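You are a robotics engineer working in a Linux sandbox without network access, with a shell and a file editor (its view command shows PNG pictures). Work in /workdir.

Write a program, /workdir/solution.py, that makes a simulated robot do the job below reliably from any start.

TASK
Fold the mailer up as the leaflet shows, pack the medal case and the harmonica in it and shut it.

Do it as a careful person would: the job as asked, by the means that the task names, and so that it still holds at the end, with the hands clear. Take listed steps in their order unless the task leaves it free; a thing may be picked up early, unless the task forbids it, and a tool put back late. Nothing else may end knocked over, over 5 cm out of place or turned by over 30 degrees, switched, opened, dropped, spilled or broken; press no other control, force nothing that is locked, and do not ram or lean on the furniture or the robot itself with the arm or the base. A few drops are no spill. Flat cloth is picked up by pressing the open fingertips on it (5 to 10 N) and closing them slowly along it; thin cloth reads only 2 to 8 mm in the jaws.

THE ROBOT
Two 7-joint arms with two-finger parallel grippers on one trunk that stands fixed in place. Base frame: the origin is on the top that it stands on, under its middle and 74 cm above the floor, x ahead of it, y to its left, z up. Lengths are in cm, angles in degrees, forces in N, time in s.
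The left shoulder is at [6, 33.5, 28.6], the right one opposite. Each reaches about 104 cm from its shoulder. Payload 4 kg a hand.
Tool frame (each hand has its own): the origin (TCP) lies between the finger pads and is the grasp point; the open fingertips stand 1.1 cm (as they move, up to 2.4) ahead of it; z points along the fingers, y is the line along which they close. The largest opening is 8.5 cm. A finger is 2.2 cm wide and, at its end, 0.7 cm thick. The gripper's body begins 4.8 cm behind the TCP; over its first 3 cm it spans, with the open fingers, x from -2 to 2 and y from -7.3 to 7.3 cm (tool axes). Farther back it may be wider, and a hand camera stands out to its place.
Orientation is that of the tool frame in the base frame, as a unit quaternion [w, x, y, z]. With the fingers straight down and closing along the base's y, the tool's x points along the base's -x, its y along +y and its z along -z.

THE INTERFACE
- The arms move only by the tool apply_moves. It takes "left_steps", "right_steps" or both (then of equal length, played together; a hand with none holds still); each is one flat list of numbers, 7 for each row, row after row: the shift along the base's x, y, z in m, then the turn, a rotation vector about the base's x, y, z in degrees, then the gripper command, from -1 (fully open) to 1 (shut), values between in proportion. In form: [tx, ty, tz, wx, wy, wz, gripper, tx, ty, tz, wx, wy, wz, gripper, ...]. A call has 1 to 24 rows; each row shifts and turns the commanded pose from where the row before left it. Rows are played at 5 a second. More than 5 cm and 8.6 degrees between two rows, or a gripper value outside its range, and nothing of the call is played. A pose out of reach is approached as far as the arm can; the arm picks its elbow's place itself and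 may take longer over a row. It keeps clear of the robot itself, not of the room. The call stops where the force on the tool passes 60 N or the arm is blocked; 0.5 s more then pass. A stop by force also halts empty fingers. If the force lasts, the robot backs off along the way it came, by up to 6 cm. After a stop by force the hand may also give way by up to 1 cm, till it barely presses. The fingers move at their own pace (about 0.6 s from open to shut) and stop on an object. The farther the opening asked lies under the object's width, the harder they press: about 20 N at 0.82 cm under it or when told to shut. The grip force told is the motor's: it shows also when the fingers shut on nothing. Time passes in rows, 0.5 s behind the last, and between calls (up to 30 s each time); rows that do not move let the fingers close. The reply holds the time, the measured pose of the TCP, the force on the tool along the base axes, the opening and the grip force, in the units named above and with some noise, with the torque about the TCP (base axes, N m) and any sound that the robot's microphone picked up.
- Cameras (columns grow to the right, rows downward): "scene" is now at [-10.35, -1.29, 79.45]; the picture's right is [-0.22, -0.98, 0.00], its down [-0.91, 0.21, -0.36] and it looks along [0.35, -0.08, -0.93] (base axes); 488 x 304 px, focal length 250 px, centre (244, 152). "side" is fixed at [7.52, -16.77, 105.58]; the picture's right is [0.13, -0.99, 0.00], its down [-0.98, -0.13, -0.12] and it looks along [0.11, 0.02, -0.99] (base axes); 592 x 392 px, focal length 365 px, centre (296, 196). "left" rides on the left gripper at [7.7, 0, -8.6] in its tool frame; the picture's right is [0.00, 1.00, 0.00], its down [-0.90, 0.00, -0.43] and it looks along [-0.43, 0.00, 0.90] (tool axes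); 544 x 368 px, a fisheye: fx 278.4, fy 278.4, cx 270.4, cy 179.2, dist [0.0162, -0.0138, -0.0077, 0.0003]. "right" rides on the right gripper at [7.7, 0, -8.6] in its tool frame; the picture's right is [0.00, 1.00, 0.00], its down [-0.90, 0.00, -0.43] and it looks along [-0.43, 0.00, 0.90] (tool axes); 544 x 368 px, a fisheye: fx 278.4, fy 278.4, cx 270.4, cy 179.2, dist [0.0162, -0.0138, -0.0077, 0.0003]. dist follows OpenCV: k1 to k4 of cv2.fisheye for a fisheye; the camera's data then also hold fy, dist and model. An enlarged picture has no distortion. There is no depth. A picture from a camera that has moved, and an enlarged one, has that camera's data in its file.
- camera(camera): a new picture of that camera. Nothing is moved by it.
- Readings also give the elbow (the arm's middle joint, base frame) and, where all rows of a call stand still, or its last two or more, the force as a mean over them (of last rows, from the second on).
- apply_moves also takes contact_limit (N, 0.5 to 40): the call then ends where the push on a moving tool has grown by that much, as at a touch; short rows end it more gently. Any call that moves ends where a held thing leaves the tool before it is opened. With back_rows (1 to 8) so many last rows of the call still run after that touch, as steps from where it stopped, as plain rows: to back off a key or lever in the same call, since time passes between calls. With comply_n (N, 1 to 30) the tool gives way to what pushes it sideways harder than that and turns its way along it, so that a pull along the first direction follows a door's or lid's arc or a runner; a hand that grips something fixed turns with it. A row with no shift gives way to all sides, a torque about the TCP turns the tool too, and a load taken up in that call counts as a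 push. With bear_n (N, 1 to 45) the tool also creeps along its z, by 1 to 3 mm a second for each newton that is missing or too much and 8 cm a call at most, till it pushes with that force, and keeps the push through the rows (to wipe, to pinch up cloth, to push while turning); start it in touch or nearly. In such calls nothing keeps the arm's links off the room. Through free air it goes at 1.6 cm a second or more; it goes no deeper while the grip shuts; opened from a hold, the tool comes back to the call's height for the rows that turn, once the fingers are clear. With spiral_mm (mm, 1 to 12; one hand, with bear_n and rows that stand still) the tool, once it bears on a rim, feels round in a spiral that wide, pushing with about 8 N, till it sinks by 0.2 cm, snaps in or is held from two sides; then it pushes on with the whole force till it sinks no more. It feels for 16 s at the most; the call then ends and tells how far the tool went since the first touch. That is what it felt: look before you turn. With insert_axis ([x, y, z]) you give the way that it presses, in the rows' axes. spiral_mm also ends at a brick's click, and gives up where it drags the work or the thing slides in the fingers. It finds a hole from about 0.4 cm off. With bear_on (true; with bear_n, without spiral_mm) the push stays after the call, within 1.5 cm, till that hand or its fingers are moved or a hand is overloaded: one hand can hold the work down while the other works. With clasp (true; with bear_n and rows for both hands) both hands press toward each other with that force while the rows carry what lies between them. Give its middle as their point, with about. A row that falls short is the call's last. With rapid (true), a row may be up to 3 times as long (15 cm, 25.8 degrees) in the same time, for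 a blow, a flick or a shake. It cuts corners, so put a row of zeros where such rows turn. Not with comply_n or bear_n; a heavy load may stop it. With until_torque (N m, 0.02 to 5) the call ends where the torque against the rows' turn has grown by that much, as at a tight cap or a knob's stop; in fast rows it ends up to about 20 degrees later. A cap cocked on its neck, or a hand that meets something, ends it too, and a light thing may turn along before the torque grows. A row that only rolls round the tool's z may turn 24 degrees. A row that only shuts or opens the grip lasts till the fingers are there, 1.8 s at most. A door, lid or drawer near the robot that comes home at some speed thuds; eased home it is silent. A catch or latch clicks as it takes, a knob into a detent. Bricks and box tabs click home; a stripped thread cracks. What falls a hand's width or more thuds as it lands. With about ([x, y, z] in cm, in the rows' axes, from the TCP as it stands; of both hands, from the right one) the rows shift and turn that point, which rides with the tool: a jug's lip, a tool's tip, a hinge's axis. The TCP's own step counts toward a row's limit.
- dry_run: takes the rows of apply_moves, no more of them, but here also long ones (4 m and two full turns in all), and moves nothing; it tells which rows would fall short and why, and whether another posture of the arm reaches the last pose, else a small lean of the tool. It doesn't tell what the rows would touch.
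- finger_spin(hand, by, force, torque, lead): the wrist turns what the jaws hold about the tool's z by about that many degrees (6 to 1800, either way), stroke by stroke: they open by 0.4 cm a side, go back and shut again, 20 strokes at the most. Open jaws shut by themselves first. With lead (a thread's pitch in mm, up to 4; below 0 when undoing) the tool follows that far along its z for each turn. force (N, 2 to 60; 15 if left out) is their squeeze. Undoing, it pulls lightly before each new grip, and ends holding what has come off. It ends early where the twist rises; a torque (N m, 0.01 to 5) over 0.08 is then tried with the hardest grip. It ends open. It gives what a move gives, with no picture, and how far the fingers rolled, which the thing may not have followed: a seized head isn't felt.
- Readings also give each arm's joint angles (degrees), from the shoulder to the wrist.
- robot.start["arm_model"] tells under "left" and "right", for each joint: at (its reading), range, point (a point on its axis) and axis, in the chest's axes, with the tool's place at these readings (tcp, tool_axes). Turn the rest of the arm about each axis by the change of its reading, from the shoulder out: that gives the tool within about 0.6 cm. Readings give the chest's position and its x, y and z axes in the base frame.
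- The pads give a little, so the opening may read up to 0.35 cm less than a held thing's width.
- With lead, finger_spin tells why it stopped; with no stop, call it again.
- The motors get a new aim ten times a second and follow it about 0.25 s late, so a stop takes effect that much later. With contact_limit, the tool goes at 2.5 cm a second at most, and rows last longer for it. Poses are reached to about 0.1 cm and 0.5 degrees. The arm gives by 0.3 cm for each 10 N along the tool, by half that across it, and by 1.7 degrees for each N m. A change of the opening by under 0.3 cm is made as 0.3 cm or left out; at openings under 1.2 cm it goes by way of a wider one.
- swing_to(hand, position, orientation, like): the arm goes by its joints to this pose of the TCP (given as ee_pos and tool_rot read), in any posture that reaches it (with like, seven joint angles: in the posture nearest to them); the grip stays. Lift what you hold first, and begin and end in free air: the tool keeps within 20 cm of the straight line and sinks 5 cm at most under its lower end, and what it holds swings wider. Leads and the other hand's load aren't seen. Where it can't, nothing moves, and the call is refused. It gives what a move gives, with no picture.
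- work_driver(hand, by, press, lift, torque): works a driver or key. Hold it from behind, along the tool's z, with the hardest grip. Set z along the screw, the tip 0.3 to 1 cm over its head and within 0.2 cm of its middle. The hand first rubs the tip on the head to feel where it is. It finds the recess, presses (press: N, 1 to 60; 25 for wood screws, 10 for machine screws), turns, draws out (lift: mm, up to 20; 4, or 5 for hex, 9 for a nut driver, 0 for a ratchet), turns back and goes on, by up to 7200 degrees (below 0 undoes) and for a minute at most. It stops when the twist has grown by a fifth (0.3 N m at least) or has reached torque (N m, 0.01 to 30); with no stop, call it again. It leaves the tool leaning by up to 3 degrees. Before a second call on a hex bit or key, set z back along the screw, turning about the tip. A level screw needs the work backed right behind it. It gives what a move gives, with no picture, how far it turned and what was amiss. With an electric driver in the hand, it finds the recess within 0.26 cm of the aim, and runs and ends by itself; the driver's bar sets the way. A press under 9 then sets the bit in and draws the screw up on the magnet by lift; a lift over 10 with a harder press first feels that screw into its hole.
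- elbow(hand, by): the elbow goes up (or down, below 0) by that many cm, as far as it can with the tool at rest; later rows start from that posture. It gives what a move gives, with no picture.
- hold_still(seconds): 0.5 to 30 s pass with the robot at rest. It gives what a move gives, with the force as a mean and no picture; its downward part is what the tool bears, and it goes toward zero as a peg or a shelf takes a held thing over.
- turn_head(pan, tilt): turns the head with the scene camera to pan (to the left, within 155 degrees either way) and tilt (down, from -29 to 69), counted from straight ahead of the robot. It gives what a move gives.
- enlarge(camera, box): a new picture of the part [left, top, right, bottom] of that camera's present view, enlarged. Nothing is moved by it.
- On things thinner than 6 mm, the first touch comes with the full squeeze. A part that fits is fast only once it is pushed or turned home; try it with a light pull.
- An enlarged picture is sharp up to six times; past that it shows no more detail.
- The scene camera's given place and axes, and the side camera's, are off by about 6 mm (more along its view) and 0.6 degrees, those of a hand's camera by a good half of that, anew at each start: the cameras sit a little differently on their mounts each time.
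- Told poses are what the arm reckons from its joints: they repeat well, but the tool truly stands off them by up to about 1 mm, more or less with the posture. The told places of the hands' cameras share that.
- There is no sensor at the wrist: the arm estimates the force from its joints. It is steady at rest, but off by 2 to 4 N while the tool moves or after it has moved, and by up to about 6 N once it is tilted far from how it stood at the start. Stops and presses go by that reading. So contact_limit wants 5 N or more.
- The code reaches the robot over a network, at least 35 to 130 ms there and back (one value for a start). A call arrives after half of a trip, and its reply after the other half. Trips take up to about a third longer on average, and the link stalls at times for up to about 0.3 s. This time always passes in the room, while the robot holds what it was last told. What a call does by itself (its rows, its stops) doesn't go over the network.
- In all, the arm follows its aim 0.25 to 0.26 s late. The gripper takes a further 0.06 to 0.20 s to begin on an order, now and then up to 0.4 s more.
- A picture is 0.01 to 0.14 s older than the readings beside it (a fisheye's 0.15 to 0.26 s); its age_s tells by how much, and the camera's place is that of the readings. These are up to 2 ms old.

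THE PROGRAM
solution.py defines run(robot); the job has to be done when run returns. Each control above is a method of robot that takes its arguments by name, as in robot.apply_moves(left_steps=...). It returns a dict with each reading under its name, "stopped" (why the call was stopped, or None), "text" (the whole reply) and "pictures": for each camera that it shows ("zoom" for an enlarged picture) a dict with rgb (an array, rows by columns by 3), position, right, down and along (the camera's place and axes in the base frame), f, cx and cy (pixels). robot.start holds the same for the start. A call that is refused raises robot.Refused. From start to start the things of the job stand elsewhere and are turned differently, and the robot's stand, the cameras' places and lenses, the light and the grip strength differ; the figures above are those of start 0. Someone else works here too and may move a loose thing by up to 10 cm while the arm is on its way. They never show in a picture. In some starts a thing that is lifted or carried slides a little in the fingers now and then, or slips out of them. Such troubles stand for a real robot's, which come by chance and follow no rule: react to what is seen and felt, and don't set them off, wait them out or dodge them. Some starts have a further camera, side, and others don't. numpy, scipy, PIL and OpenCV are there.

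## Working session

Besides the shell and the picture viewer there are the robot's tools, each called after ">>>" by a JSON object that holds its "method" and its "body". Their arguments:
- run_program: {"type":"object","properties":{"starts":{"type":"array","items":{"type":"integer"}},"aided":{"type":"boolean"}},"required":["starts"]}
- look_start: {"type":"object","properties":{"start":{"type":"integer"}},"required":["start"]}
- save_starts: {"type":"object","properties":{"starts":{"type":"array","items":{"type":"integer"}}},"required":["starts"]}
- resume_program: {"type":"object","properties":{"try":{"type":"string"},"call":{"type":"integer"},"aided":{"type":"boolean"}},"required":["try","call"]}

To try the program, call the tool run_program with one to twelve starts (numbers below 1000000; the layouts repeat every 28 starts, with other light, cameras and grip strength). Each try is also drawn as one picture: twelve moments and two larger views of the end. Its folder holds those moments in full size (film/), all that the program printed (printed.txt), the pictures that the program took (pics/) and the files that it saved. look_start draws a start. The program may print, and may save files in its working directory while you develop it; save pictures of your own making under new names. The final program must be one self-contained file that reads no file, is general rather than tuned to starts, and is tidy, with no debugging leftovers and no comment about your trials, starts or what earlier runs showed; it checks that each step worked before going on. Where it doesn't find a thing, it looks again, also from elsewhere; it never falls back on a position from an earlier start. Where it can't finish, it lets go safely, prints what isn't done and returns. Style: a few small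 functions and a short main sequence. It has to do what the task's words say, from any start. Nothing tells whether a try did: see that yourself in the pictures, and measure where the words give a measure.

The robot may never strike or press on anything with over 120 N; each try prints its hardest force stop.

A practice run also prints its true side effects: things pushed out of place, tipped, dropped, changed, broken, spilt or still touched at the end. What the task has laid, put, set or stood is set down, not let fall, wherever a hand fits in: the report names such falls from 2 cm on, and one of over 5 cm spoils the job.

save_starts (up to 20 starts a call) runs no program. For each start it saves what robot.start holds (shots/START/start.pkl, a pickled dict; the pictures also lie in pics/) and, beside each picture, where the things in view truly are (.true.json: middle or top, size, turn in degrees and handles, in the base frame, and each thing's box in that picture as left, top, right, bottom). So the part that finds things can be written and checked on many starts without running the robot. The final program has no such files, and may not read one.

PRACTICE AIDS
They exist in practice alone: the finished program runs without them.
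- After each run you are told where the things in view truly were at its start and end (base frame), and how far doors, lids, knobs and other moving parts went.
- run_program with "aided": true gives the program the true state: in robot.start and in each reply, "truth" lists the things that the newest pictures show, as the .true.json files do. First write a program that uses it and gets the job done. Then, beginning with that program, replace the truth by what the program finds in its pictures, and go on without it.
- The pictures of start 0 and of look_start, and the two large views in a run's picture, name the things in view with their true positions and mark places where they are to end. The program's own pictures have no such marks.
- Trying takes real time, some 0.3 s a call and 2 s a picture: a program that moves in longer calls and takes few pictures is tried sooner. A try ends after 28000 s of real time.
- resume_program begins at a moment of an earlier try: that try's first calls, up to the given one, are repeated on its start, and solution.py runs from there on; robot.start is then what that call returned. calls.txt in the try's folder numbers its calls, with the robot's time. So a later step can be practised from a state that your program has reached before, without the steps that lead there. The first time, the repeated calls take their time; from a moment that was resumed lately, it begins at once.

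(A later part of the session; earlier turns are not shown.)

View /workdir/v/a.png

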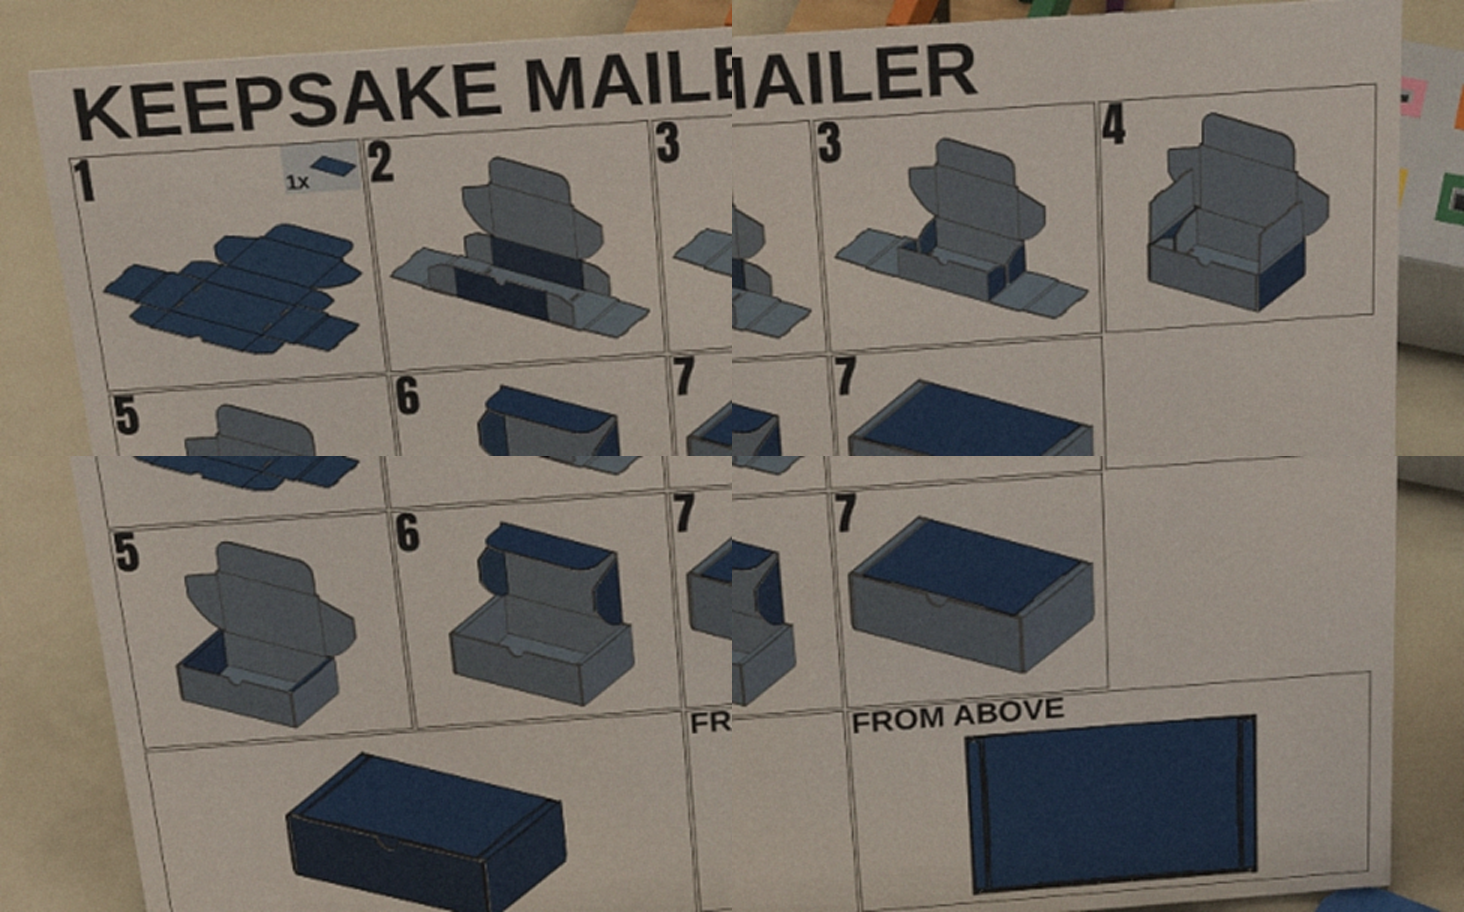

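```bash
cd /workdir; python3 -c "
import cv2,glob,numpy as np
a=cv2.imread('runs/004_start9/pics/016_right.png');b=cv2.imread('runs/004_start9/pics/017_side.png')
ims=[cv2.resize(x,(740,490),interpolation=cv2.INTER_CUBIC) for x in (a,b,cv2.imread('shots/6/pics/000_side.png'),cv2.imread('shots/14/pics/000_side.png'))]
cv2.imwrite('v/a.png',np.vstack([np.hstack(ims[:2]),np.hstack(ims[2:])]))
"
```

```text
(no output)
```

View /workdir/v/a.png

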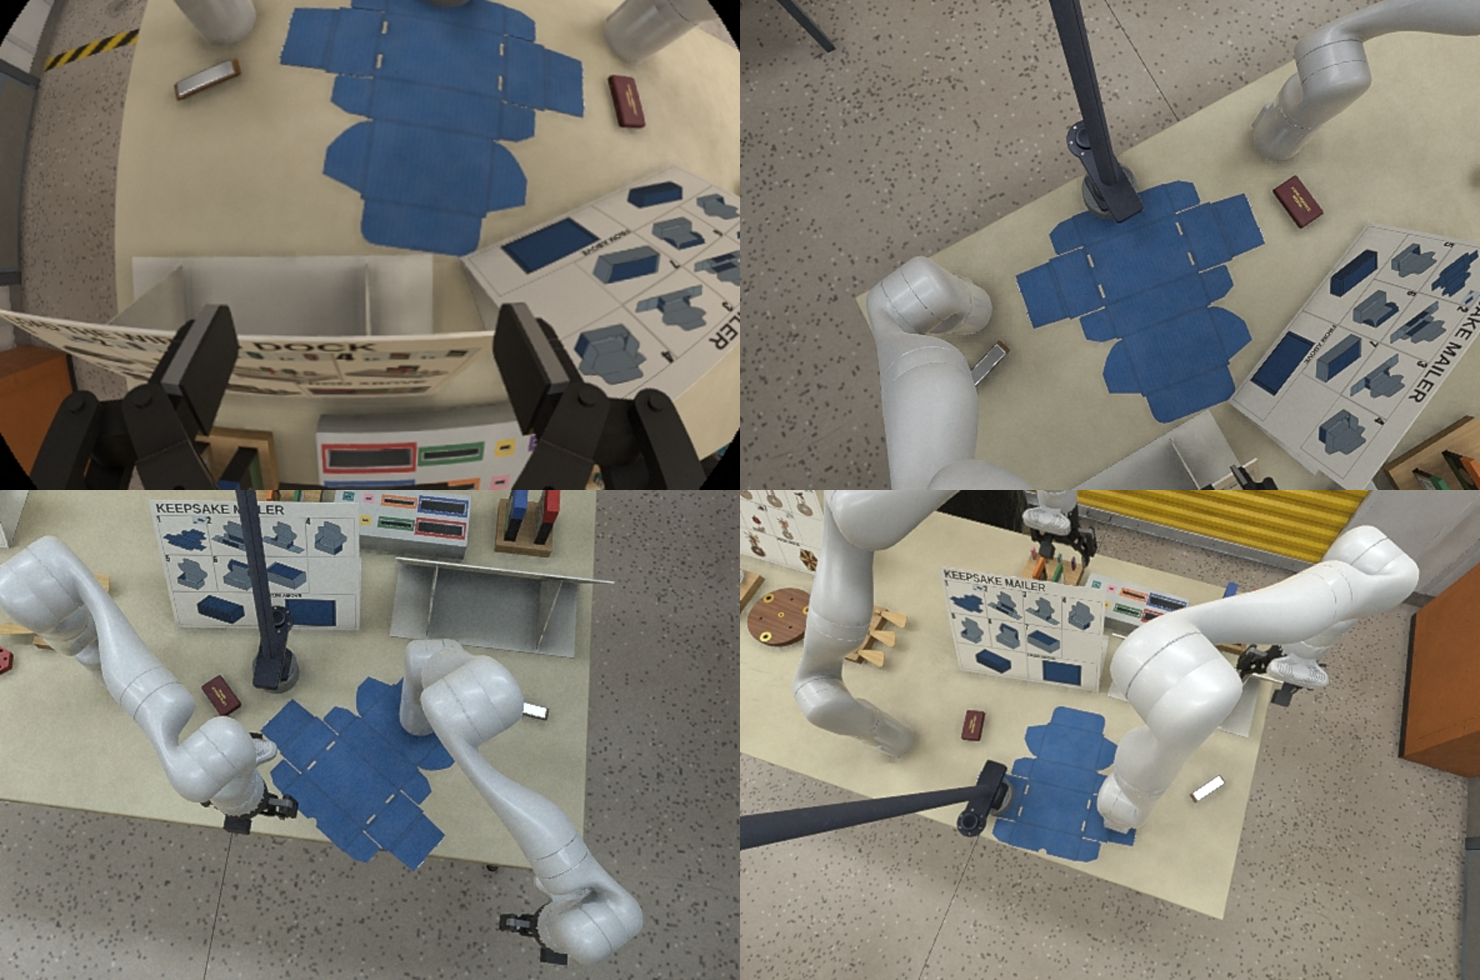

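```bash
cd /workdir; python3 -c "
import importlib
for m in ['numpy','scipy','cv2','PIL','matplotlib','numba','skimage']:
    try: print(m, importlib.import_module(m).__version__)
    except Exception as e: print(m,'no')
"; which gcc g++ cc; python3 - <<'EOF'
import json,glob,numpy as np,collections
acc=collections.defaultdict(list)
for i in range(28):
    T={}
    for f in glob.glob(f'shots/{i}/pics/*.true.json'):
        for t in json.load(open(f))['things']: T[t['name']]=t
    m=T['mailer']; c=np.array(m['centre'])
    ax=[np.array(t['axis'][:2]) for n,t in T.items() if n in('mailer front wall','mailer lid','mailer tuck flap','mailer back wall')]
    a=np.radians(m['yaw']-90)
    # refine yaw
    X=np.array([np.cos(a),np.sin(a),0]);Y=np.array([-np.sin(a),np.cos(a),0])
    for n,t in T.items():
        if n.startswith('mailer ') and 'pivot' in t:
            L=lambda p:[(np.array(p)-c)@X,(np.array(p)-c)@Y]
            acc[n].append(L(t['centre'])+L(t['pivot'])+(L(t['handles'][0]) if 'handles' in t else [0,0])+[np.array(t['axis'])@X,np.array(t['axis'])@Y])
        if n=='mailer inside': acc[n].append([(np.array(t['top'])-c)@X,(np.array(t['top'])-c)@Y])
    if 'mailer leaflet' in T: print(i,T['mailer leaflet']['centre'],T['mailer leaflet']['yaw'],T.get('dock leaflet',{}).get('centre'))
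for n,v in sorted(acc.items()): print(n,len(v),np.round(np.mean(v,0),2))
EOF
```

```text
numpy 2.3.5
scipy 1.16.1
cv2 4.12.0
PIL 12.3.0
matplotlib no
numba no
skimage no
2 [47.4, 19.2, 13.3] -94.0 [51.9, -35.0, 13.3]
3 [46.0, 18.8, 13.3] -94.0 [51.9, -35.0, 13.3]
9 [44.5, 22.6, 13.3] -70.0 [51.9, -25.0, 13.3]
11 [47.2, 14.8, 13.3] -75.0 [51.9, -35.0, 13.3]
13 [41.8, 13.1, 13.3] -96.0 [46.9, -40.0, 13.3]
14 [44.0, 6.0, 13.3] -82.0 [46.9, -40.0, 13.3]
mailer back wall 14 [-8.82 -0.02 -5.64 -0.02  0.    0.    0.    1.  ]
mailer front wall 22 [ 8.77 -0.01  5.65 -0.01  0.    0.    0.   -1.  ]
mailer inside 28 [-0.4 -0. ]
mailer left back ear 16 [ -8.68 -11.51  -8.88  -9.    -8.27 -13.44  -1.     0.  ]
mailer left front ear 20 [  8.68 -11.5    8.88  -8.99   8.28 -13.46  -1.    -0.  ]
mailer left inner wall 19 [ 0.000e+00 -1.942e+01  0.000e+00 -1.632e+01  1.000e-02 -2.174e+01
 -1.000e+00 -0.000e+00]
mailer left lid wing 12 [-17.49 -10.51 -17.27  -8.2  -18.63 -12.77  -1.     0.  ]
mailer left outer wall 19 [ 1.000e-02 -1.252e+01  1.000e-02 -9.340e+00  0.000e+00  0.000e+00
 -1.000e+00 -0.000e+00]
mailer left wall top 20 [ 1.000e-02 -1.599e+01  1.000e-02 -1.564e+01  0.000e+00  0.000e+00
 -1.000e+00 -0.000e+00]
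mailer lid 6 [-17.43   0.03 -11.93   0.02   0.     0.     0.     1.  ]
mailer right back ear 8 [-8.64 11.47 -8.85  8.97 -8.26 13.42  1.   -0.  ]
mailer right front ear 20 [ 8.67 11.48  8.88  8.98  8.28 13.42  1.   -0.  ]
mailer right inner wall 10 [-4.000e-02  1.938e+01 -4.000e-02  1.630e+01 -2.000e-02  2.173e+01
  1.000e+00  0.000e+00]
mailer right lid wing 5 [-17.47  10.54 -17.24   8.21 -18.57  12.81   1.    -0.  ]
mailer right outer wall 17 [-0.02 12.48  0.    9.33  0.    0.    1.    0.  ]
mailer right wall top 15 [-1.000e-02  1.598e+01 -1.000e-02  1.561e+01  0.000e+00  0.000e+00
  1.000e+00  0.000e+00]
mailer tuck flap 6 [-2.572e+01  1.000e-02 -2.289e+01  3.000e-02 -2.771e+01  3.000e-02
  0.000e+00  1.000e+00]which: no gcc in (/usr/local/sbin:/usr/local/bin:/usr/sbin:/usr/bin:/sbin:/bin)
which: no g++ in (/usr/local/sbin:/usr/local/bin:/usr/sbin:/usr/bin:/sbin:/bin)
which: no cc in (/usr/local/sbin:/usr/local/bin:/usr/sbin:/usr/bin:/sbin:/bin)
```

```bash
mkdir -p /workdir/dev; cd /workdir/dev; cat > xlib.py <<'EOF'
import numpy as np, pickle
from scipy.spatial.transform import Rotation as Rot
A=lambda *a: np.array(a,float)
def unit(v): v=np.asarray(v,float); return v/np.linalg.norm(v)
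def R_of(q): return Rot.from_quat([q[1],q[2],q[3],q[0]]).as_matrix()
def q_of(R):
    q=Rot.from_matrix(R).as_quat(); return [float(q[3]),float(q[0]),float(q[1]),float(q[2])]
def rot(axis,deg): return Rot.from_rotvec(unit(axis)*np.radians(deg)).as_matrix()
def tool(z,x):
    z=unit(z); x=np.asarray(x,float); x=unit(x-z*(x@z)); return np.column_stack([x,np.cross(z,x),z])
def proj(p, X):
    d=np.array(X)-p['position']
    return p['cx']+p['f']*d@p['right']/(d@p['along']), p['cy']+p['f']*d@p['down']/(d@p['along'])
H=('left','right')
class Rig:
    def __init__(s,robot):
        s.robot=robot; s.r=robot.start; s.g={h:-1.0 for h in H}; s.f=open('log.txt','w'); s.T={}; s.rec=[]; s.n=0
        s.take(robot.start)
    def log(s,*a): print(*a,file=s.f); s.f.flush()
    def take(s,r):
        if 'left_ee_pos' in r: s.r=r
        for t in r.get('truth') or []: s.T[t['name']]=t
        return r
    def call(s,name,**k):
        s.n+=1
        return s.take(getattr(s.robot,name)(**k))
    def pos(s,h): return np.array(s.r[h+'_ee_pos'],float)
    def R(s,h): return R_of(s.r[h+'_tool_rot'])
    def F(s,h): return np.array(s.r[h+'_wrist_force'],float)
    def say(s,tag,hs=H):
        extra=[l for l in s.r['text'].split('\n') if not any(l.startswith(k) for k in ('t:','left_','right_','chest','head pan')) and 'joints allow' not in l]
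        s.log(f"#{s.n} {tag} t={s.r['t']}",*[f"| {h[0]} {s.r[h+'_ee_pos']} F{s.r[h+'_wrist_force']} gap{s.r[h+'_finger_gap']}" for h in hs],s.r['stopped'] or '',*extra)
    def rows(s,paths,step=3.0,turn=7.0):
        """paths: hand -> list of (pos,R,grip) way points; equal length"""
        cur={h:(s.pos(h),s.R(h),s.g[h]) for h in paths}; out={h:[] for h in paths}
        for i in range(len(next(iter(paths.values())))):
            seg={}; n=1
            for h in paths:
                p,R,g=paths[h][i]; p0,R0,g0=cur[h]
                p=p0 if p is None else np.asarray(p,float); R=R0 if R is None else R; g=g0 if g is None else g
                w=Rot.from_matrix(R@R0.T).as_rotvec(degrees=True)
                n=max(n,int(np.ceil(np.linalg.norm(p-p0)/step-1e-6)),int(np.ceil(np.linalg.norm(w)/turn-1e-6)))
                seg[h]=(p-p0,w,g); cur[h]=(p,R,g)
            for h in paths:
                d,w,g=seg[h]; out[h]+= [list(d/n/100)+list(w/n)+[g]]*n
        return out
    def play(s,paths,tag='',step=3.0,turn=7.0,**k):
        rows=s.rows(paths,step,turn); n=len(next(iter(rows.values())))
        for i in range(0,n,24):
            a={h+'_steps':[float(x) for r in rows[h][i:i+24] for x in r] for h in rows}
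            r=s.call('apply_moves',**a,**k)
            for h in rows: s.g[h]=rows[h][i:i+24][-1][6]
            s.say(tag,list(paths))
            if r['stopped'] or 'out of reach' in r['text']: return False
        return True
    def go(s,h,p=None,R=None,g=None,tag='',**k): return s.play({h:[(p,R,g)]},tag,**k)
    def snap(s,tag,cam='side',zoom=None):
        if zoom is not None:
            p=s.robot.start['pictures'][cam] if cam=='side' else s.last[cam]
            u,v=proj(p,zoom); w=110
            r=s.call('enlarge',camera=cam,box=[int(u-w),int(v-w*.66),int(u+w),int(v+w*.66)])
        else: r=s.call('camera',camera=cam)
        seen={t['name']:t for t in r.get('truth') or []}
        m=s.T.get('mailer')
        s.log(f'#{s.n} SNAP',tag,m and (m['centre'],m['yaw'],m['tilt']),{n[7:]:t['now'] for n,t in seen.items() if 'now' in t and n.startswith('mailer')})
        s.rec.append(dict(n=s.n,tag=tag,T=dict(s.T),r={k:v for k,v in s.r.items() if k not in('pictures','truth')}))
        pickle.dump(s.rec,open('rec.pkl','wb'))
        return r
    def frame(s):
        m=s.T['mailer']; c=A(*m['centre'][:2],0); a=np.radians(m['yaw']-90)
        return c,rot([0,0,1],m['yaw']-90)
EOF
cat > e1.py <<'EOF'
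def run(robot):
    s=Rig(robot); c,M=s.frame(); W=lambda *p: c+M@A(*p); X,Y,Z=M.T
    Rr=tool(-Z+0.35*Y,X)      # right hand leans to the right
    Rl=tool(-Z-0.2*X,X)
    s.play({'right':[(A(35,-22,28),rot([0,0,1],-90)@s.R('right'),1),(W(0,-4,15)+A(5,-3,0),Rr,1)],'left':[(A(42,14,25),rot([0,0,1],-90)@s.R('left'),1),(W(16,4,15),Rl,1)]},'app')
    s.log(s.r['text'])
    s.go('right',W(0,-4,2)-2.4*Rr[:,2],Rr,tag='near')
    s.go('right',W(0,-4,-1)-2.4*Rr[:,2],Rr,tag='touch',contact_limit=8)
    s.log(s.r['text'])
    s.call('hold_still',seconds=1); s.say('still')
    s.go('right',tag='zero')
    s.go('right',s.pos('right')-0.2*Z,tag='more')
    s.go('right',tag='zero')
    s.snap('held')
    s.go('right',s.pos('right')+3*X,tag='drag',step=0.5)
    s.snap('dragged')
    s.go('right',s.pos('right')+3*Y,tag='drag',step=0.5)
    s.snap('dragged')
    s.snap('dragged','left')
    s.snap('dragged','right')
EOF
cat > mk <<'EOF'
#!/bin/sh
cat /workdir/dev/xlib.py /workdir/dev/$1.py > /workdir/solution.py
EOF
chmod +x mk; ./mk e1
```

```text
(no output)
```

>>> {"method": "run_program", "body": {"starts": [0], "aided": true}}

```text
start 0: the program ran to its end; ended at 16 s after 14 calls; force stops 0; side effects: kb box is still touched; picture: runs/005_start0/film.png
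truly, at the start (base frame, cm): mailer middle [17.3, 1.6, 0.2], turned 104.0 degrees; medal case middle [20.3, -32.7, 1.0], turned -5.0 degrees; mailer inside top [17.0, 1.5, 0.3], turned 104.0 degrees; harmonica middle [0.8, 17.5, 1.0], turned 19.0 degrees; mailer front wall middle [25.8, 3.8, 0.2], turned to 0.0 degrees (shut 90.0, open 0.0); mailer right front ear middle [22.9, 14.9, 0.2], turned to -0.0 degrees (shut 90.0, open 0.0); mailer left front ear middle [28.6, -7.3, 0.2], turned to -0.0 degrees (shut 90.0, open 0.0); mailer right outer wall middle [14.2, 13.7, 0.2], turned to -0.0 degrees (shut 90.0, open 0.0); mailer right wall top middle [13.3, 17.1, 0.2], turned to 0.0 degrees (shut 90.0, open 0.0); mailer left inner wall middle [22.2, -17.2, 0.2], turned to 0.0 degrees (shut 90.0, open 0.0); mailer right inner wall middle [12.5, 20.4, 0.2], turned to 0.0 degrees (shut 90.0, open 0.0); mailer left wall top middle [21.3, -13.8, 0.2], turned to 0.0 degrees (shut 90.0, open 0.0); mailer left outer wall middle [20.5, -10.5, 0.2], turned to -0.0 degrees (shut 90.0, open 0.0)
truly, at the end (base frame, cm): mailer middle [18.6, 4.3, 0.2], turned 106.0 degrees; medal case middle [20.3, -32.7, 1.0], turned -5.0 degrees; mailer inside top [18.3, 4.2, 0.3], turned 106.0 degrees; harmonica middle [0.8, 17.5, 1.0], turned 19.0 degrees; mailer left outer wall middle [22.2, -7.7, 0.2], turned to 0.0 degrees (shut 90.0, open 0.0); mailer front wall middle [27.1, 6.8, 0.2], turned to 0.1 degrees (shut 90.0, open 0.0); mailer left front ear middle [30.2, -4.3, 0.2], turned to 0.0 degrees (shut 90.0, open 0.0); mailer back wall middle [10.2, 1.8, 0.2], turned to 0.0 degrees (shut 90.0, open 0.0); mailer left wall top middle [23.1, -11.0, 0.2], turned to -0.0 degrees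 (shut 90.0, open 0.0); mailer left back ear middle [13.6, -9.2, 0.2], turned to 0.0 degrees (shut 90.0, open 0.0); mailer left inner wall middle [24.1, -14.3, 0.2], turned to -0.0 degrees (shut 90.0, open 0.0); mailer right outer wall middle [15.1, 16.3, 0.2], turned to 0.0 degrees (shut 90.0, open 0.0); mailer right front ear middle [23.7, 17.8, 0.2], turned to 0.0 degrees (shut 90.0, open 0.0); mailer right back ear middle [7.1, 12.9, 0.2], turned to 0.0 degrees (shut 90.0, open 0.0); mailer lid middle [1.9, -0.6, 0.2], turned to 0.0 degrees (shut 90.0, open 0.0); mailer left lid wing middle [4.8, -10.7, 0.2], turned to 0.0 degrees (shut 90.0, open 0.0)
truly, parts that move: mailer front wall turns from 90 (shut) to 0 (open) degrees: 0 at the start, 0 to 0.1 on the way, 0.1 at the end; mailer right front ear turns from 90 (shut) to 0 (open) degrees: -0 at the start, -0 to -0 on the way, 0 at the end; mailer left front ear turns from 90 (shut) to 0 (open) degrees: -0 at the start, -0 to -0 on the way, 0 at the end; mailer right outer wall turns from 90 (shut) to 0 (open) degrees: -0 at the start, -0 to -0 on the way, 0 at the end; mailer right wall top turns from 90 (shut) to 0 (open) degrees: 0 at the start, 0 to 0 on the way, 0 at the end; mailer left inner wall turns from 90 (shut) to 0 (open) degrees: 0 at the start, 0 to 0 on the way, -0 at the end; mailer right inner wall turns from 90 (shut) to 0 (open) degrees: 0 at the start, 0 to 0 on the way, 0 at the end; mailer left wall top turns from 90 (shut) to 0 (open) degrees: 0 at the start, 0 to 0 on the way, -0 at the end
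```

```bash
cd /workdir; d=$(ls -d runs/* | tail -1); ls $d $d/pics; cat $d/log.txt
```

```text
runs/005_start0:
calls.txt
film
film.png
log.txt
pics
printed.txt
rec.pkl
solution.py

runs/005_start0/pics:
000_left.json
000_left.png
000_right.json
000_right.png
000_scene.json
000_scene.png
000_side.json
000_side.png
010_side.json
010_side.png
012_side.json
012_side.png
014_side.json
014_side.png
015_left.json
015_left.png
016_right.json
016_right.png
#1 app t=3.5 | r [34.0, -20.65, 26.89] F[1.2, 2.1, -1.8] gap0.0 | l [41.46, 13.78, 24.48] F[0.8, 0.9, 0.0] gap0.0  left hand out of reach, approached as far as the arm can: row 14 (row 14: joint 6, 7 at its end (1 is at the shoulder); short by 0.4 cm and 3.0 degrees)
t: 3.5
left_ee_pos: [41.46, 13.78, 24.48]
left_tool_rot: [0.002, 0.727, 0.687, -0.004]
left_wrist_force: [0.8, 0.9, 0.0]
left_ft_torque: [-0.02, 0.12, 0.16]
left_finger_gap: 0.0
left_gripper_force: 16.2
left_joint angles: [-9.6, 74.7, -121.8, 97.7, 68.0, 117.4, 175.2]
left_elbow: [45.59, 41.29, 40.21]
left hand out of reach, approached as far as the arm can: row 14 (row 14: joint 6, 7 at its end (1 is at the shoulder); short by 0.4 cm and 3.0 degrees)
right_ee_pos: [34.0, -20.65, 26.89]
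right_tool_rot: [-0.013, 0.746, 0.666, -0.002]
right_wrist_force: [1.2, 2.1, -1.8]
right_ft_torque: [-0.38, 0.25, 0.0]
right_finger_gap: 0.0
right_gripper_force: 15.9
right_joint angles: [-36.8, 10.3, -67.1, 109.4, 8.7, 67.3, 50.0]
right_elbow: [11.0, -37.88, 70.1]
left joints allow a turn about the tool's z of: [0.0, -360.0]
right joints allow a turn about the tool's z of: [230.0, -200.0]
chest position: [0.01, 0.01, 28.58]
chest axes: [[1.0, 0.0, 0.0], [0.0, 1.0, 0.0], [0.0, 0.0, 1.0]]
head pan, tilt: [-12.8, 68.8]
#2 near t=6.3 | r [18.51, -2.98, 4.24] F[0.0, 1.7, -2.6] gap0.0 
#3 touch t=7.9 | r [18.45, -3.09, 2.65] F[-0.6, 0.0, 2.3] gap0.0 stopped in row 1 (right hand): the force on the tool changed by as much as was asked; the commanded pose now lies on the row's line, as far along as the tool got stopped in row 1 (right hand): the force on the tool changed by as much as was asked; the commanded pose now lies on the row's line, as far along as the tool got
t: 7.9
left_ee_pos: [41.42, 13.77, 24.47]
left_tool_rot: [0.001, 0.727, 0.687, -0.003]
left_wrist_force: [1.4, 1.2, 0.2]
left_ft_torque: [-0.06, 0.2, 0.15]
left_finger_gap: 0.0
left_gripper_force: 15.6
left_joint angles: [-9.5, 74.6, -121.6, 97.7, 67.9, 117.4, 175.2]
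left_elbow: [45.61, 41.2, 40.31]
right_ee_pos: [18.45, -3.09, 2.65]
right_tool_rot: [-0.168, 0.978, 0.123, -0.018]
right_wrist_force: [-0.6, 0.0, 2.3]
right_ft_torque: [-0.15, -0.1, 0.11]
right_finger_gap: 0.0
right_gripper_force: 16.1
right_joint angles: [34.4, 37.8, -25.1, 143.0, -1.4, -10.7, -37.3]
right_elbow: [27.4, -18.99, 62.01]
right joints allow a turn about the tool's z of: [210.0, -290.0]
chest position: [0.01, 0.01, 28.58]
chest axes: [[1.0, 0.0, 0.0], [0.0, 1.0, 0.0], [0.0, 0.0, 1.0]]
head pan, tilt: [-12.8, 68.8]
stopped in row 1 (right hand): the force on the tool changed by as much as was asked; the commanded pose now lies on the row's line, as far along as the tool got
#4 still t=9.6 | l [41.42, 13.77, 24.47] F[1.4, 1.1, 0.3] gap0.0 | r [18.45, -3.09, 2.65] F[-0.6, 0.0, 2.2] gap0.0 
#5 zero t=10.4 | r [18.45, -3.09, 2.65] F[-0.7, 0.2, 2.1] gap0.0 
#6 more t=11.2 | r [18.45, -3.08, 2.61] F[0.2, -2.1, 5.4] gap0.0 
#7 zero t=12.0 | r [18.45, -3.08, 2.61] F[0.1, -2.1, 5.4] gap0.0 
#8 SNAP held ([17.3, 1.6, 0.2], 104.0, 0) {'left outer wall': 0.0, 'back wall': 0.0, 'front wall': 0.0, 'left back ear': 0.0, 'left front ear': 0.0, 'left wall top': -0.0, 'left inner wall': -0.0, 'right outer wall': 0.0, 'lid': -0.0, 'left lid wing': 0.0, 'right back ear': 0.0, 'right front ear': -0.0}
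#9 drag t=13.9 | r [21.32, -2.39, 2.6] F[-3.5, 0.1, 5.4] gap0.0 
#10 SNAP dragged ([19.0, 2.2, 0.2], 106.0, 0) {'left outer wall': 0.0, 'front wall': 0.1, 'left front ear': 0.0, 'left wall top': -0.0, 'back wall': 0.0, 'left back ear': 0.0, 'left inner wall': -0.0, 'right outer wall': 0.0, 'right front ear': 0.0, 'lid': 0.0, 'right back ear': 0.0, 'left lid wing': 0.0}
#11 drag t=15.9 | r [20.77, 0.57, 2.64] F[1.0, -2.4, 4.3] gap0.0 
#12 SNAP dragged ([18.6, 4.3, 0.2], 106.0, 0) {'left outer wall': 0.0, 'front wall': 0.1, 'left front ear': 0.0, 'back wall': 0.0, 'left wall top': -0.0, 'left back ear': 0.0, 'left inner wall': -0.0, 'right outer wall': 0.0, 'right front ear': 0.0, 'right back ear': 0.0, 'lid': 0.0, 'left lid wing': 0.0}
#13 SNAP dragged ([18.6, 4.3, 0.2], 106.0, 0) {'left outer wall': 0.0, 'front wall': 0.1, 'left front ear': 0.0, 'back wall': 0.0, 'left wall top': -0.0, 'left back ear': 0.0, 'left inner wall': -0.0, 'right outer wall': 0.0, 'right front ear': 0.0, 'right back ear': 0.0, 'lid': 0.0, 'left lid wing': 0.0}
#14 SNAP dragged ([18.6, 4.3, 0.2], 106.0, 0) {'left outer wall': 0.0, 'front wall': 0.1, 'left front ear': 0.0, 'back wall': 0.0, 'left wall top': -0.0, 'left back ear': 0.0, 'left inner wall': -0.0, 'right outer wall': 0.0, 'right front ear': 0.0, 'right back ear': 0.0, 'lid': 0.0, 'left lid wing': 0.0}
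```

```bash
cd /workdir; cat > dev/mont <<'EOF'
#!/usr/bin/env python3
"""mont [-r run] [-w width] [-c cols] patterns...  -> v/a.png"""
import sys,glob,cv2,numpy as np,argparse,os
ap=argparse.ArgumentParser(); ap.add_argument('-r'); ap.add_argument('-w',type=int,default=600); ap.add_argument('-c',type=int,default=2); ap.add_argument('p',nargs='*')
a=ap.parse_args()
d=sorted(glob.glob('/workdir/runs/*'),key=lambda x:int(os.path.basename(x).split('_')[0]))[-1] if not a.r else glob.glob(f'/workdir/runs/{int(a.r):03d}_*')[0]
fs=[]
for p in a.p or ['']:
    if '/' in p: fs+=sorted(glob.glob(p))
    else: fs+=[f for f in sorted(glob.glob(f'{d}/pics/*{p}*.png')) if p or not os.path.basename(f).startswith('000')]
h=int(a.w*.66); ims=[]
for f in fs:
    im=cv2.resize(cv2.imread(f),(a.w,h),interpolation=cv2.INTER_CUBIC); cv2.putText(im,os.path.basename(f)[:-4],(4,14),0,.5,(0,255,255),1); ims.append(im)
while len(ims)%a.c: ims.append(np.zeros_like(ims[0]))
cv2.imwrite('/workdir/v/a.png',np.vstack([np.hstack(ims[i:i+a.c]) for i in range(0,len(ims),a.c)]))
print(d,len(fs))
EOF
chmod +x dev/mont; dev/mont -w 700 010 014 015 016
```

```text
/workdir/runs/005_start0 4
```

View /workdir/v/a.png

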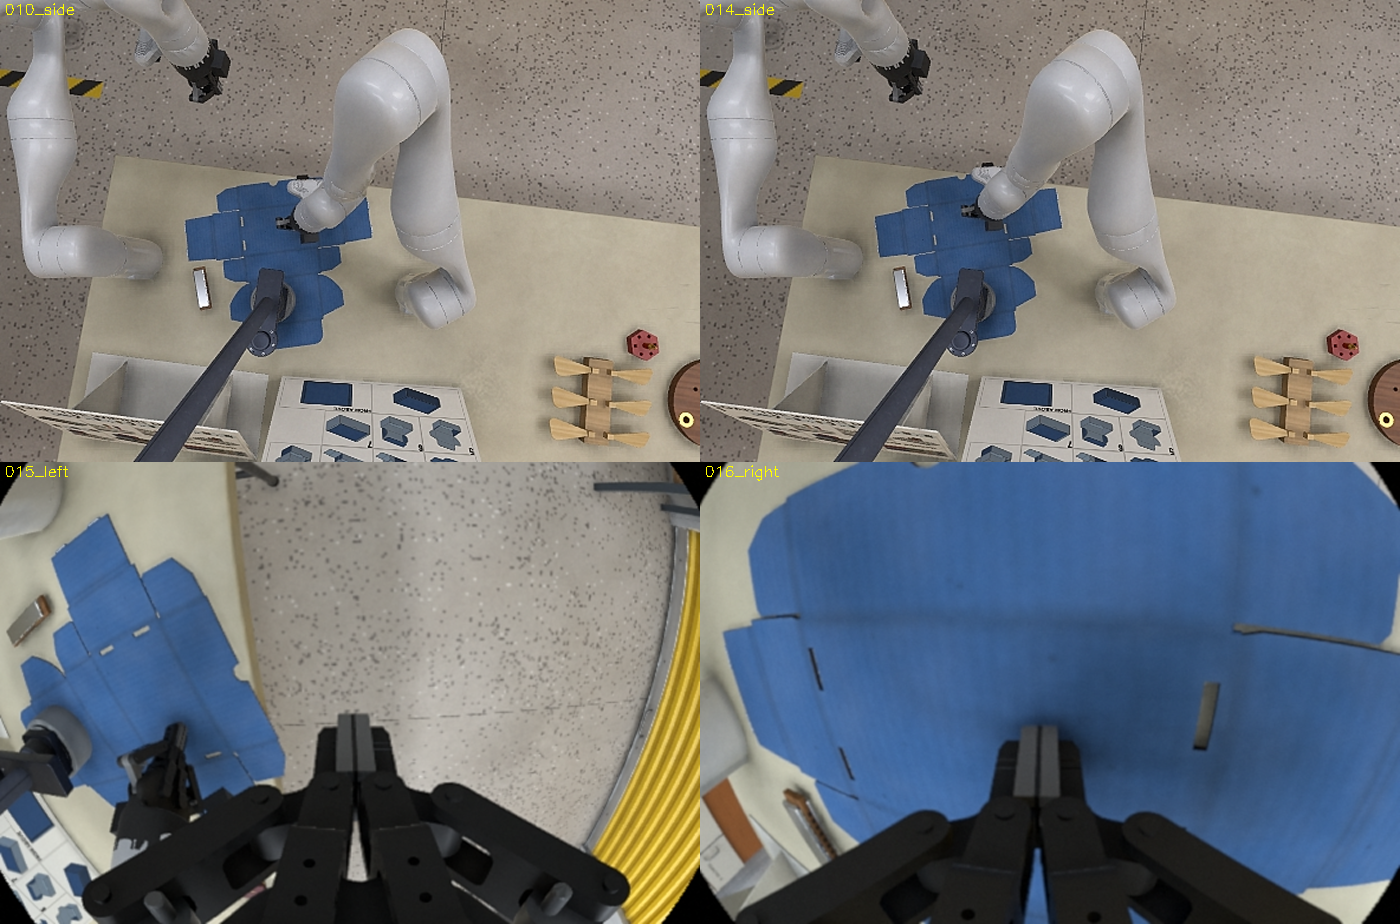

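```bash
cd /workdir/dev; python3 - <<'EOF'
s=open('xlib.py').read()
s=s.replace("""        s.take(robot.start)
""","""        s.take(robot.start); s.cmd={h:(s.pos(h),s.R(h)) for h in H}
""")
s=s.replace("cur={h:(s.pos(h),s.R(h),s.g[h]) for h in paths}","cur={h:(*s.cmd[h],s.g[h]) for h in paths}")
s=s.replace("""            for h in rows: s.g[h]=rows[h][i:i+24][-1][6]
""","""            bad=r['stopped'] or 'out of reach' in r['text']
            for h in rows:
                s.g[h]=rows[h][i:i+24][-1][6]; p,R=s.cmd[h]
                for w in rows[h][i:i+24]: p=p+100*A(*w[:3]); R=Rot.from_rotvec(w[3:6],degrees=True).as_matrix()@R
                s.cmd[h]=(s.pos(h),s.R(h)) if bad else (p,R)
""")
s=s.replace("s.r['stopped'] or '',*extra)","*[e[:150] for e in extra])")
s+='''
def tip(p,R,d=2.4): return np.asarray(p)-d*R[:,2]
def unwind(s,paths_end=None):
    s.play({'right':[(A(38,-22,33),rot([0,0,1],-90)@s.R('right'),1),(A(35,-20,30),rot([0,0,1],-170)@s.R('right'),1)],
            'left':[(A(40,20,33),rot([0,0,1],90)@s.R('left'),1),(A(35,20,30),rot([0,0,1],170)@s.R('left'),1)]},'unwind',turn=8.4)
'''
open('xlib.py','w').write(s)
EOF
cat > e2.py <<'EOF'
def run(robot):
    s=Rig(robot); c,M=s.frame(); W=lambda *p: c+M@A(*p); X,Y,Z=M.T
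    unwind(s)
    Rr=tool(-Z+0.6*Y,X)
    Rl=tool(-Z,X)
    s.play({'right':[(tip(W(-3,-7,10),Rr),Rr,1),(tip(W(-3,-7,1.5),Rr),Rr,1)],'left':[(tip(W(13.6,5,10),Rl),Rl,1),(tip(W(13.6,5,1),Rl),Rl,1)]},'app')
    s.log(s.r['text'])
    s.go('right',tip(W(-3,-7,-1),Rr),tag='touch',contact_limit=8)
    s.go('right',s.cmd['right'][0]-0.4*Z,tag='more')
    s.go('left',tip(W(13.6,5,-1),Rl),tag='touch',contact_limit=5)
    z0=s.pos('left')[2]-2.4
    s.go('left',tip(W(13.6,5,z0+0.08),Rl),tag='up')
    for x in (13.1,12.9,12.8,12.7):
        s.go('left',tip(W(x,5,z0+0.08),Rl),tag=f'in{x}')
    s.snap('pushed')
    for a in (5,10,20,30):
        r=np.radians(a)
        s.go('left',tip(W(5.65+5.9*np.cos(r)+1.1,5,z0+0.08+6.2*np.sin(r)),Rl),tag=f'arc{a}',step=0.3)
        s.snap(f'arc{a}')
    s.snap('','right')
EOF
./mk e2
```

```text
(no output)
```

>>> {"method": "run_program", "body": {"starts": [0], "aided": true}}

```text
start 0: the program ran to its end; ended at 27 s after 20 calls; force stops 0; side effects: none; picture: runs/006_start0/film.png
truly, at the start (base frame, cm): mailer middle [17.3, 1.6, 0.2], turned 104.0 degrees; medal case middle [20.3, -32.7, 1.0], turned -5.0 degrees; mailer inside top [17.0, 1.5, 0.3], turned 104.0 degrees; harmonica middle [0.8, 17.5, 1.0], turned 19.0 degrees; mailer front wall middle [25.8, 3.8, 0.2], turned to 0.0 degrees (shut 90.0, open 0.0); mailer right front ear middle [22.9, 14.9, 0.2], turned to -0.0 degrees (shut 90.0, open 0.0); mailer left front ear middle [28.6, -7.3, 0.2], turned to -0.0 degrees (shut 90.0, open 0.0); mailer right outer wall middle [14.2, 13.7, 0.2], turned to -0.0 degrees (shut 90.0, open 0.0); mailer right wall top middle [13.3, 17.1, 0.2], turned to 0.0 degrees (shut 90.0, open 0.0); mailer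 left inner wall middle [22.2, -17.2, 0.2], turned to 0.0 degrees (shut 90.0, open 0.0); mailer right inner wall middle [12.5, 20.4, 0.2], turned to 0.0 degrees (shut 90.0, open 0.0); mailer left wall top middle [21.3, -13.8, 0.2], turned to 0.0 degrees (shut 90.0, open 0.0); mailer left outer wall middle [20.5, -10.5, 0.2], turned to -0.0 degrees (shut 90.0, open 0.0)
truly, at the end (base frame, cm): mailer middle [17.0, 1.5, 0.2], turned 105.0 degrees; medal case middle [20.3, -32.7, 1.0], turned -5.0 degrees; mailer inside top [16.6, 1.4, 0.3], turned 105.0 degrees; harmonica middle [0.8, 17.5, 1.0], turned 19.0 degrees; mailer front wall middle [25.5, 3.8, 0.2], turned to -0.0 degrees (shut 90.0, open 0.0); mailer right front ear middle [22.5, 14.8, 0.2], turned to -0.0 degrees (shut 90.0, open 0.0); mailer left outer wall middle [20.2, -10.6, 0.2], turned to 0.0 degrees (shut 90.0, open 0.0); mailer left wall top middle [21.1, -13.9, 0.2], turned to -0.0 degrees (shut 90.0, open 0.0); mailer right outer wall middle [13.9, 13.6, 0.2], turned to 0.0 degrees (shut 90.0, open 0.0); mailer left back ear middle [11.6, -11.8, 0.2], turned to 0.0 degrees (shut 90.0, open 0.0); mailer left inner wall middle [22.0, -17.2, 0.2], turned to -0.0 degrees (shut 90.0, open 0.0); mailer left front ear middle [28.3, -7.4, 0.2], turned to 0.0 degrees (shut 90.0, open 0.0); mailer right wall top middle [13.0, 17.0, 0.2], turned to -0.0 degrees (shut 90.0, open 0.0); mailer back wall middle [8.5, -0.7, 0.2], turned to 0.0 degrees (shut 90.0, open 0.0); mailer right inner wall middle [12.1, 20.3, 0.2], turned to -0.0 degrees (shut 90.0, open 0.0); mailer left lid wing middle [2.8, -13.1, 0.2], turned to 0.0 degrees (shut 90.0, open 0.0)
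truly, parts that move: mailer front wall turns from 90 (shut) to 0 (open) degrees: 0 at the start, 0 to 0 on the way, -0 at the end; mailer right front ear turns from 90 (shut) to 0 (open) degrees: -0 at the start, -0 to -0 on the way, -0 at the end; mailer left front ear turns from 90 (shut) to 0 (open) degrees: -0 at the start, -0 to -0 on the way, 0 at the end; mailer right outer wall turns from 90 (shut) to 0 (open) degrees: -0 at the start, -0 to -0 on the way, 0 at the end; mailer right wall top turns from 90 (shut) to 0 (open) degrees: 0 at the start, 0 to 0 on the way, -0 at the end; mailer left inner wall turns from 90 (shut) to 0 (open) degrees: 0 at the start, 0 to 0 on the way, -0 at the end; mailer right inner wall turns from 90 (shut) to 0 (open) degrees: 0 at the start, 0 to 0 on the way, -0 at the end; mailer left wall top turns from 90 (shut) to 0 (open) degrees: 0 at the start, 0 to 0 on the way, -0 at the end
```

```bash
cd /workdir; cat > dev/lg <<'EOF'
#!/bin/sh
d=$(ls -d /workdir/runs/* | sort -V | tail -1); cat $d/log.txt
EOF
chmod +x dev/lg; dev/lg | cut -c1-260; dev/mont -w 500 -c 3
```

```text
#1 unwind t=4.9 | r [34.97, -19.98, 29.95] F[-0.3, 1.1, -0.2] gap0.0 | l [34.95, 20.0, 29.99] F[-0.1, -1.1, -0.3] gap0.0
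#2 app t=7.3 | r [18.82, -8.87, 14.51] F[0.7, 1.3, -1.4] gap0.0 | l [29.8, 10.77, 14.05] F[2.1, -0.8, 0.3] gap0.0 right hand out of reach, approached as far as the arm can: row 9 (row 9: joint 4 at its end (1 is at the shoulder); short by 1.0 cm and 1.0 degree
t: 7.3
left_ee_pos: [29.8, 10.77, 14.05]
left_tool_rot: [-0.002, 0.995, 0.1, 0.002]
left_wrist_force: [2.1, -0.8, 0.3]
left_ft_torque: [0.12, 0.3, 0.16]
left_finger_gap: 0.0
left_gripper_force: 16.4
left_joint angles: [30.8, 17.7, -15.1, 122.2, 7.3, 41.0, -62.3]
left_elbow: [17.08, 27.0, 68.7]
right_ee_pos: [18.82, -8.87, 14.51]
right_tool_rot: [-0.229, 0.966, 0.114, -0.027]
right_wrist_force: [0.7, 1.3, -1.4]
right_ft_torque: [-0.07, 0.15, 0.16]
right_finger_gap: 0.0
right_gripper_force: 16.7
right_joint angles: [-20.1, 16.8, -63.0, 145.1, -31.1, 17.0, 2.2]
right_elbow: [16.59, -37.78, 68.98]
right hand out of reach, approached as far as the arm can: row 9 (row 9: joint 4 at its end (1 is at the shoulder); short by 1.0 cm and 1.0 degrees)
left joints allow a turn about the tool's z of: [310.0, -200.0]
right joints allow a turn about the tool's z of: [190.0, -300.0]
chest position: [0.01, 0.01, 28.58]
chest axes: [[1.0, 0.0, 0.0], [0.0, 1.0, 0.0], [0.0, 0.0, 1.0]]
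head pan, tilt: [-12.8, 68.8]
#3 touch t=8.2 | r [18.85, -8.77, 14.42] F[-1.8, -1.0, -2.5] gap0.0 right hand out of reach, approached as far as the arm can: row 1 (row 1: joint 4 at its end (1 is at the shoulder); short by 2.7 cm and 0.0 degrees)
#4 more t=11.3 | r [18.91, -8.76, 14.08] F[0.3, 0.1, -2.8] gap0.0
#5 touch t=17.0 | l [29.38, 9.76, 2.36] F[0.8, -1.2, 1.6] gap0.0 stopped in row 5 (left hand): the force on the tool changed by as much as was asked; the commanded pose now lies on the row's line, as far along as th
#6 up t=17.9 | l [29.28, 9.78, 2.51] F[0.0, 1.0, 0.5] gap0.0
#7 in13.1 t=18.7 | l [28.81, 9.63, 2.47] F[1.0, -1.4, 0.2] gap0.0
#8 in12.9 t=19.5 | l [28.56, 9.63, 2.45] F[2.5, 0.9, 0.8] gap0.0
#9 in12.8 t=20.3 | l [28.46, 9.52, 2.45] F[1.8, -0.8, 0.4] gap0.0
#10 in12.7 t=21.3 | l [28.42, 9.59, 2.44] F[2.0, -0.8, 0.1] gap0.0
#11 SNAP pushed ([17.1, 1.6, 0.2], 105.0, 0) {'front wall': -0.0, 'right front ear': -0.0, 'left outer wall': 0.0, 'left wall top': -0.0, 'right outer wall': -0.0, 'left back ear': 0.0, 'left inner wall': -0.0, 'left front ear': 0.0, 'right wall top': -0.0, 'b
#12 arc5 t=22.5 | l [28.3, 9.48, 3.02] F[0.8, 0.6, 0.8] gap0.0
#13 SNAP arc5 ([17.0, 1.5, 0.2], 105.0, 0) {'front wall': -0.0, 'right front ear': -0.0, 'left outer wall': 0.0, 'left wall top': -0.0, 'right outer wall': 0.0, 'left back ear': 0.0, 'left inner wall': -0.0, 'left front ear': 0.0, 'right wall top': -0.0, 'back
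#14 arc10 t=23.6 | l [28.24, 9.58, 3.5] F[2.1, -0.2, -0.5] gap0.0
#15 SNAP arc10 ([17.0, 1.5, 0.2], 105.0, 0) {'front wall': -0.0, 'right front ear': -0.0, 'left outer wall': 0.0, 'left wall top': -0.0, 'right outer wall': 0.0, 'left back ear': 0.0, 'left inner wall': -0.0, 'left front ear': 0.0, 'right wall top': -0.0, 'bac
#16 arc20 t=25.1 | l [28.07, 9.47, 4.59] F[2.6, -0.9, -0.9] gap0.0
#17 SNAP arc20 ([17.0, 1.5, 0.2], 105.0, 0) {'front wall': -0.0, 'right front ear': -0.0, 'left outer wall': 0.0, 'left wall top': -0.0, 'right outer wall': 0.0, 'left back ear': 0.0, 'left inner wall': -0.0, 'left front ear': 0.0, 'right wall top': -0.0, 'bac
#18 arc30 t=26.7 | l [27.57, 9.35, 5.55] F[3.1, -0.7, 1.3] gap0.0
#19 SNAP arc30 ([17.0, 1.5, 0.2], 105.0, 0) {'front wall': -0.0, 'right front ear': -0.0, 'left outer wall': 0.0, 'left wall top': -0.0, 'right outer wall': 0.0, 'left back ear': 0.0, 'left inner wall': -0.0, 'left front ear': 0.0, 'right wall top': -0.0, 'bac
#20 SNAP  ([17.0, 1.5, 0.2], 105.0, 0) {'front wall': -0.0, 'right front ear': -0.0, 'left outer wall': 0.0, 'left wall top': -0.0, 'right outer wall': 0.0, 'left back ear': 0.0, 'left inner wall': -0.0, 'left front ear': 0.0, 'right wall top': -0.0, 'back wal
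/workdir/runs/006_start0 6
```

```bash
cd /workdir/dev; python3 - <<'EOF'
s=open('xlib.py').read()
s=s.replace("""{n[7:]:t['now'] for n,t in seen.items() if 'now' in t and n.startswith('mailer')})""",
"""' '.join(f"{short(n)}={t['now']:.0f}" for n,t in sorted(seen.items()) if 'now' in t and n.startswith('mailer') and abs(t['now'])>0.6))""")
s=s.replace("H=('left','right')\n","H=('left','right')\ndef short(n): return ''.join(w[0] if w not in ('lid','left') else {'lid':'D','left':'L'}[w] for w in n.split()[1:]).upper()\n")
s=s.replace("*[e[:150] for e in extra])","*[e.replace('out of reach, approached as far as the arm can','OOR').replace('the force on the tool changed by as much as was asked; the commanded pose now lies on the row','touch')[:110] for e in extra])")
open('xlib.py','w').write(s)
s=open('e2.py').read()
s=s.replace("tool(-Z+0.6*Y,X)","tool(-Z,X)").replace("W(-3,-7,","W(-1,-5,").replace("    s.log(s.r['text'])\n","")
s=s.replace("    s.snap('','right')\n","""    s.snap('','right')
    def arc(a,tag=''):
        r=np.radians(a); return tip(W(5.65+5.0*np.cos(r)+1.1+.15,5,5.0*np.sin(r)),Rl)
    def away():
        p=s.cmd['left'][0]
        s.play({'left':[(A(0,0,0)+p+8*X,None,None)]},'away')
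    away(); s.snap('released')
""")
open('e2.py','w').write(s)
EOF
./mk e2
```

```text
(no output)
```

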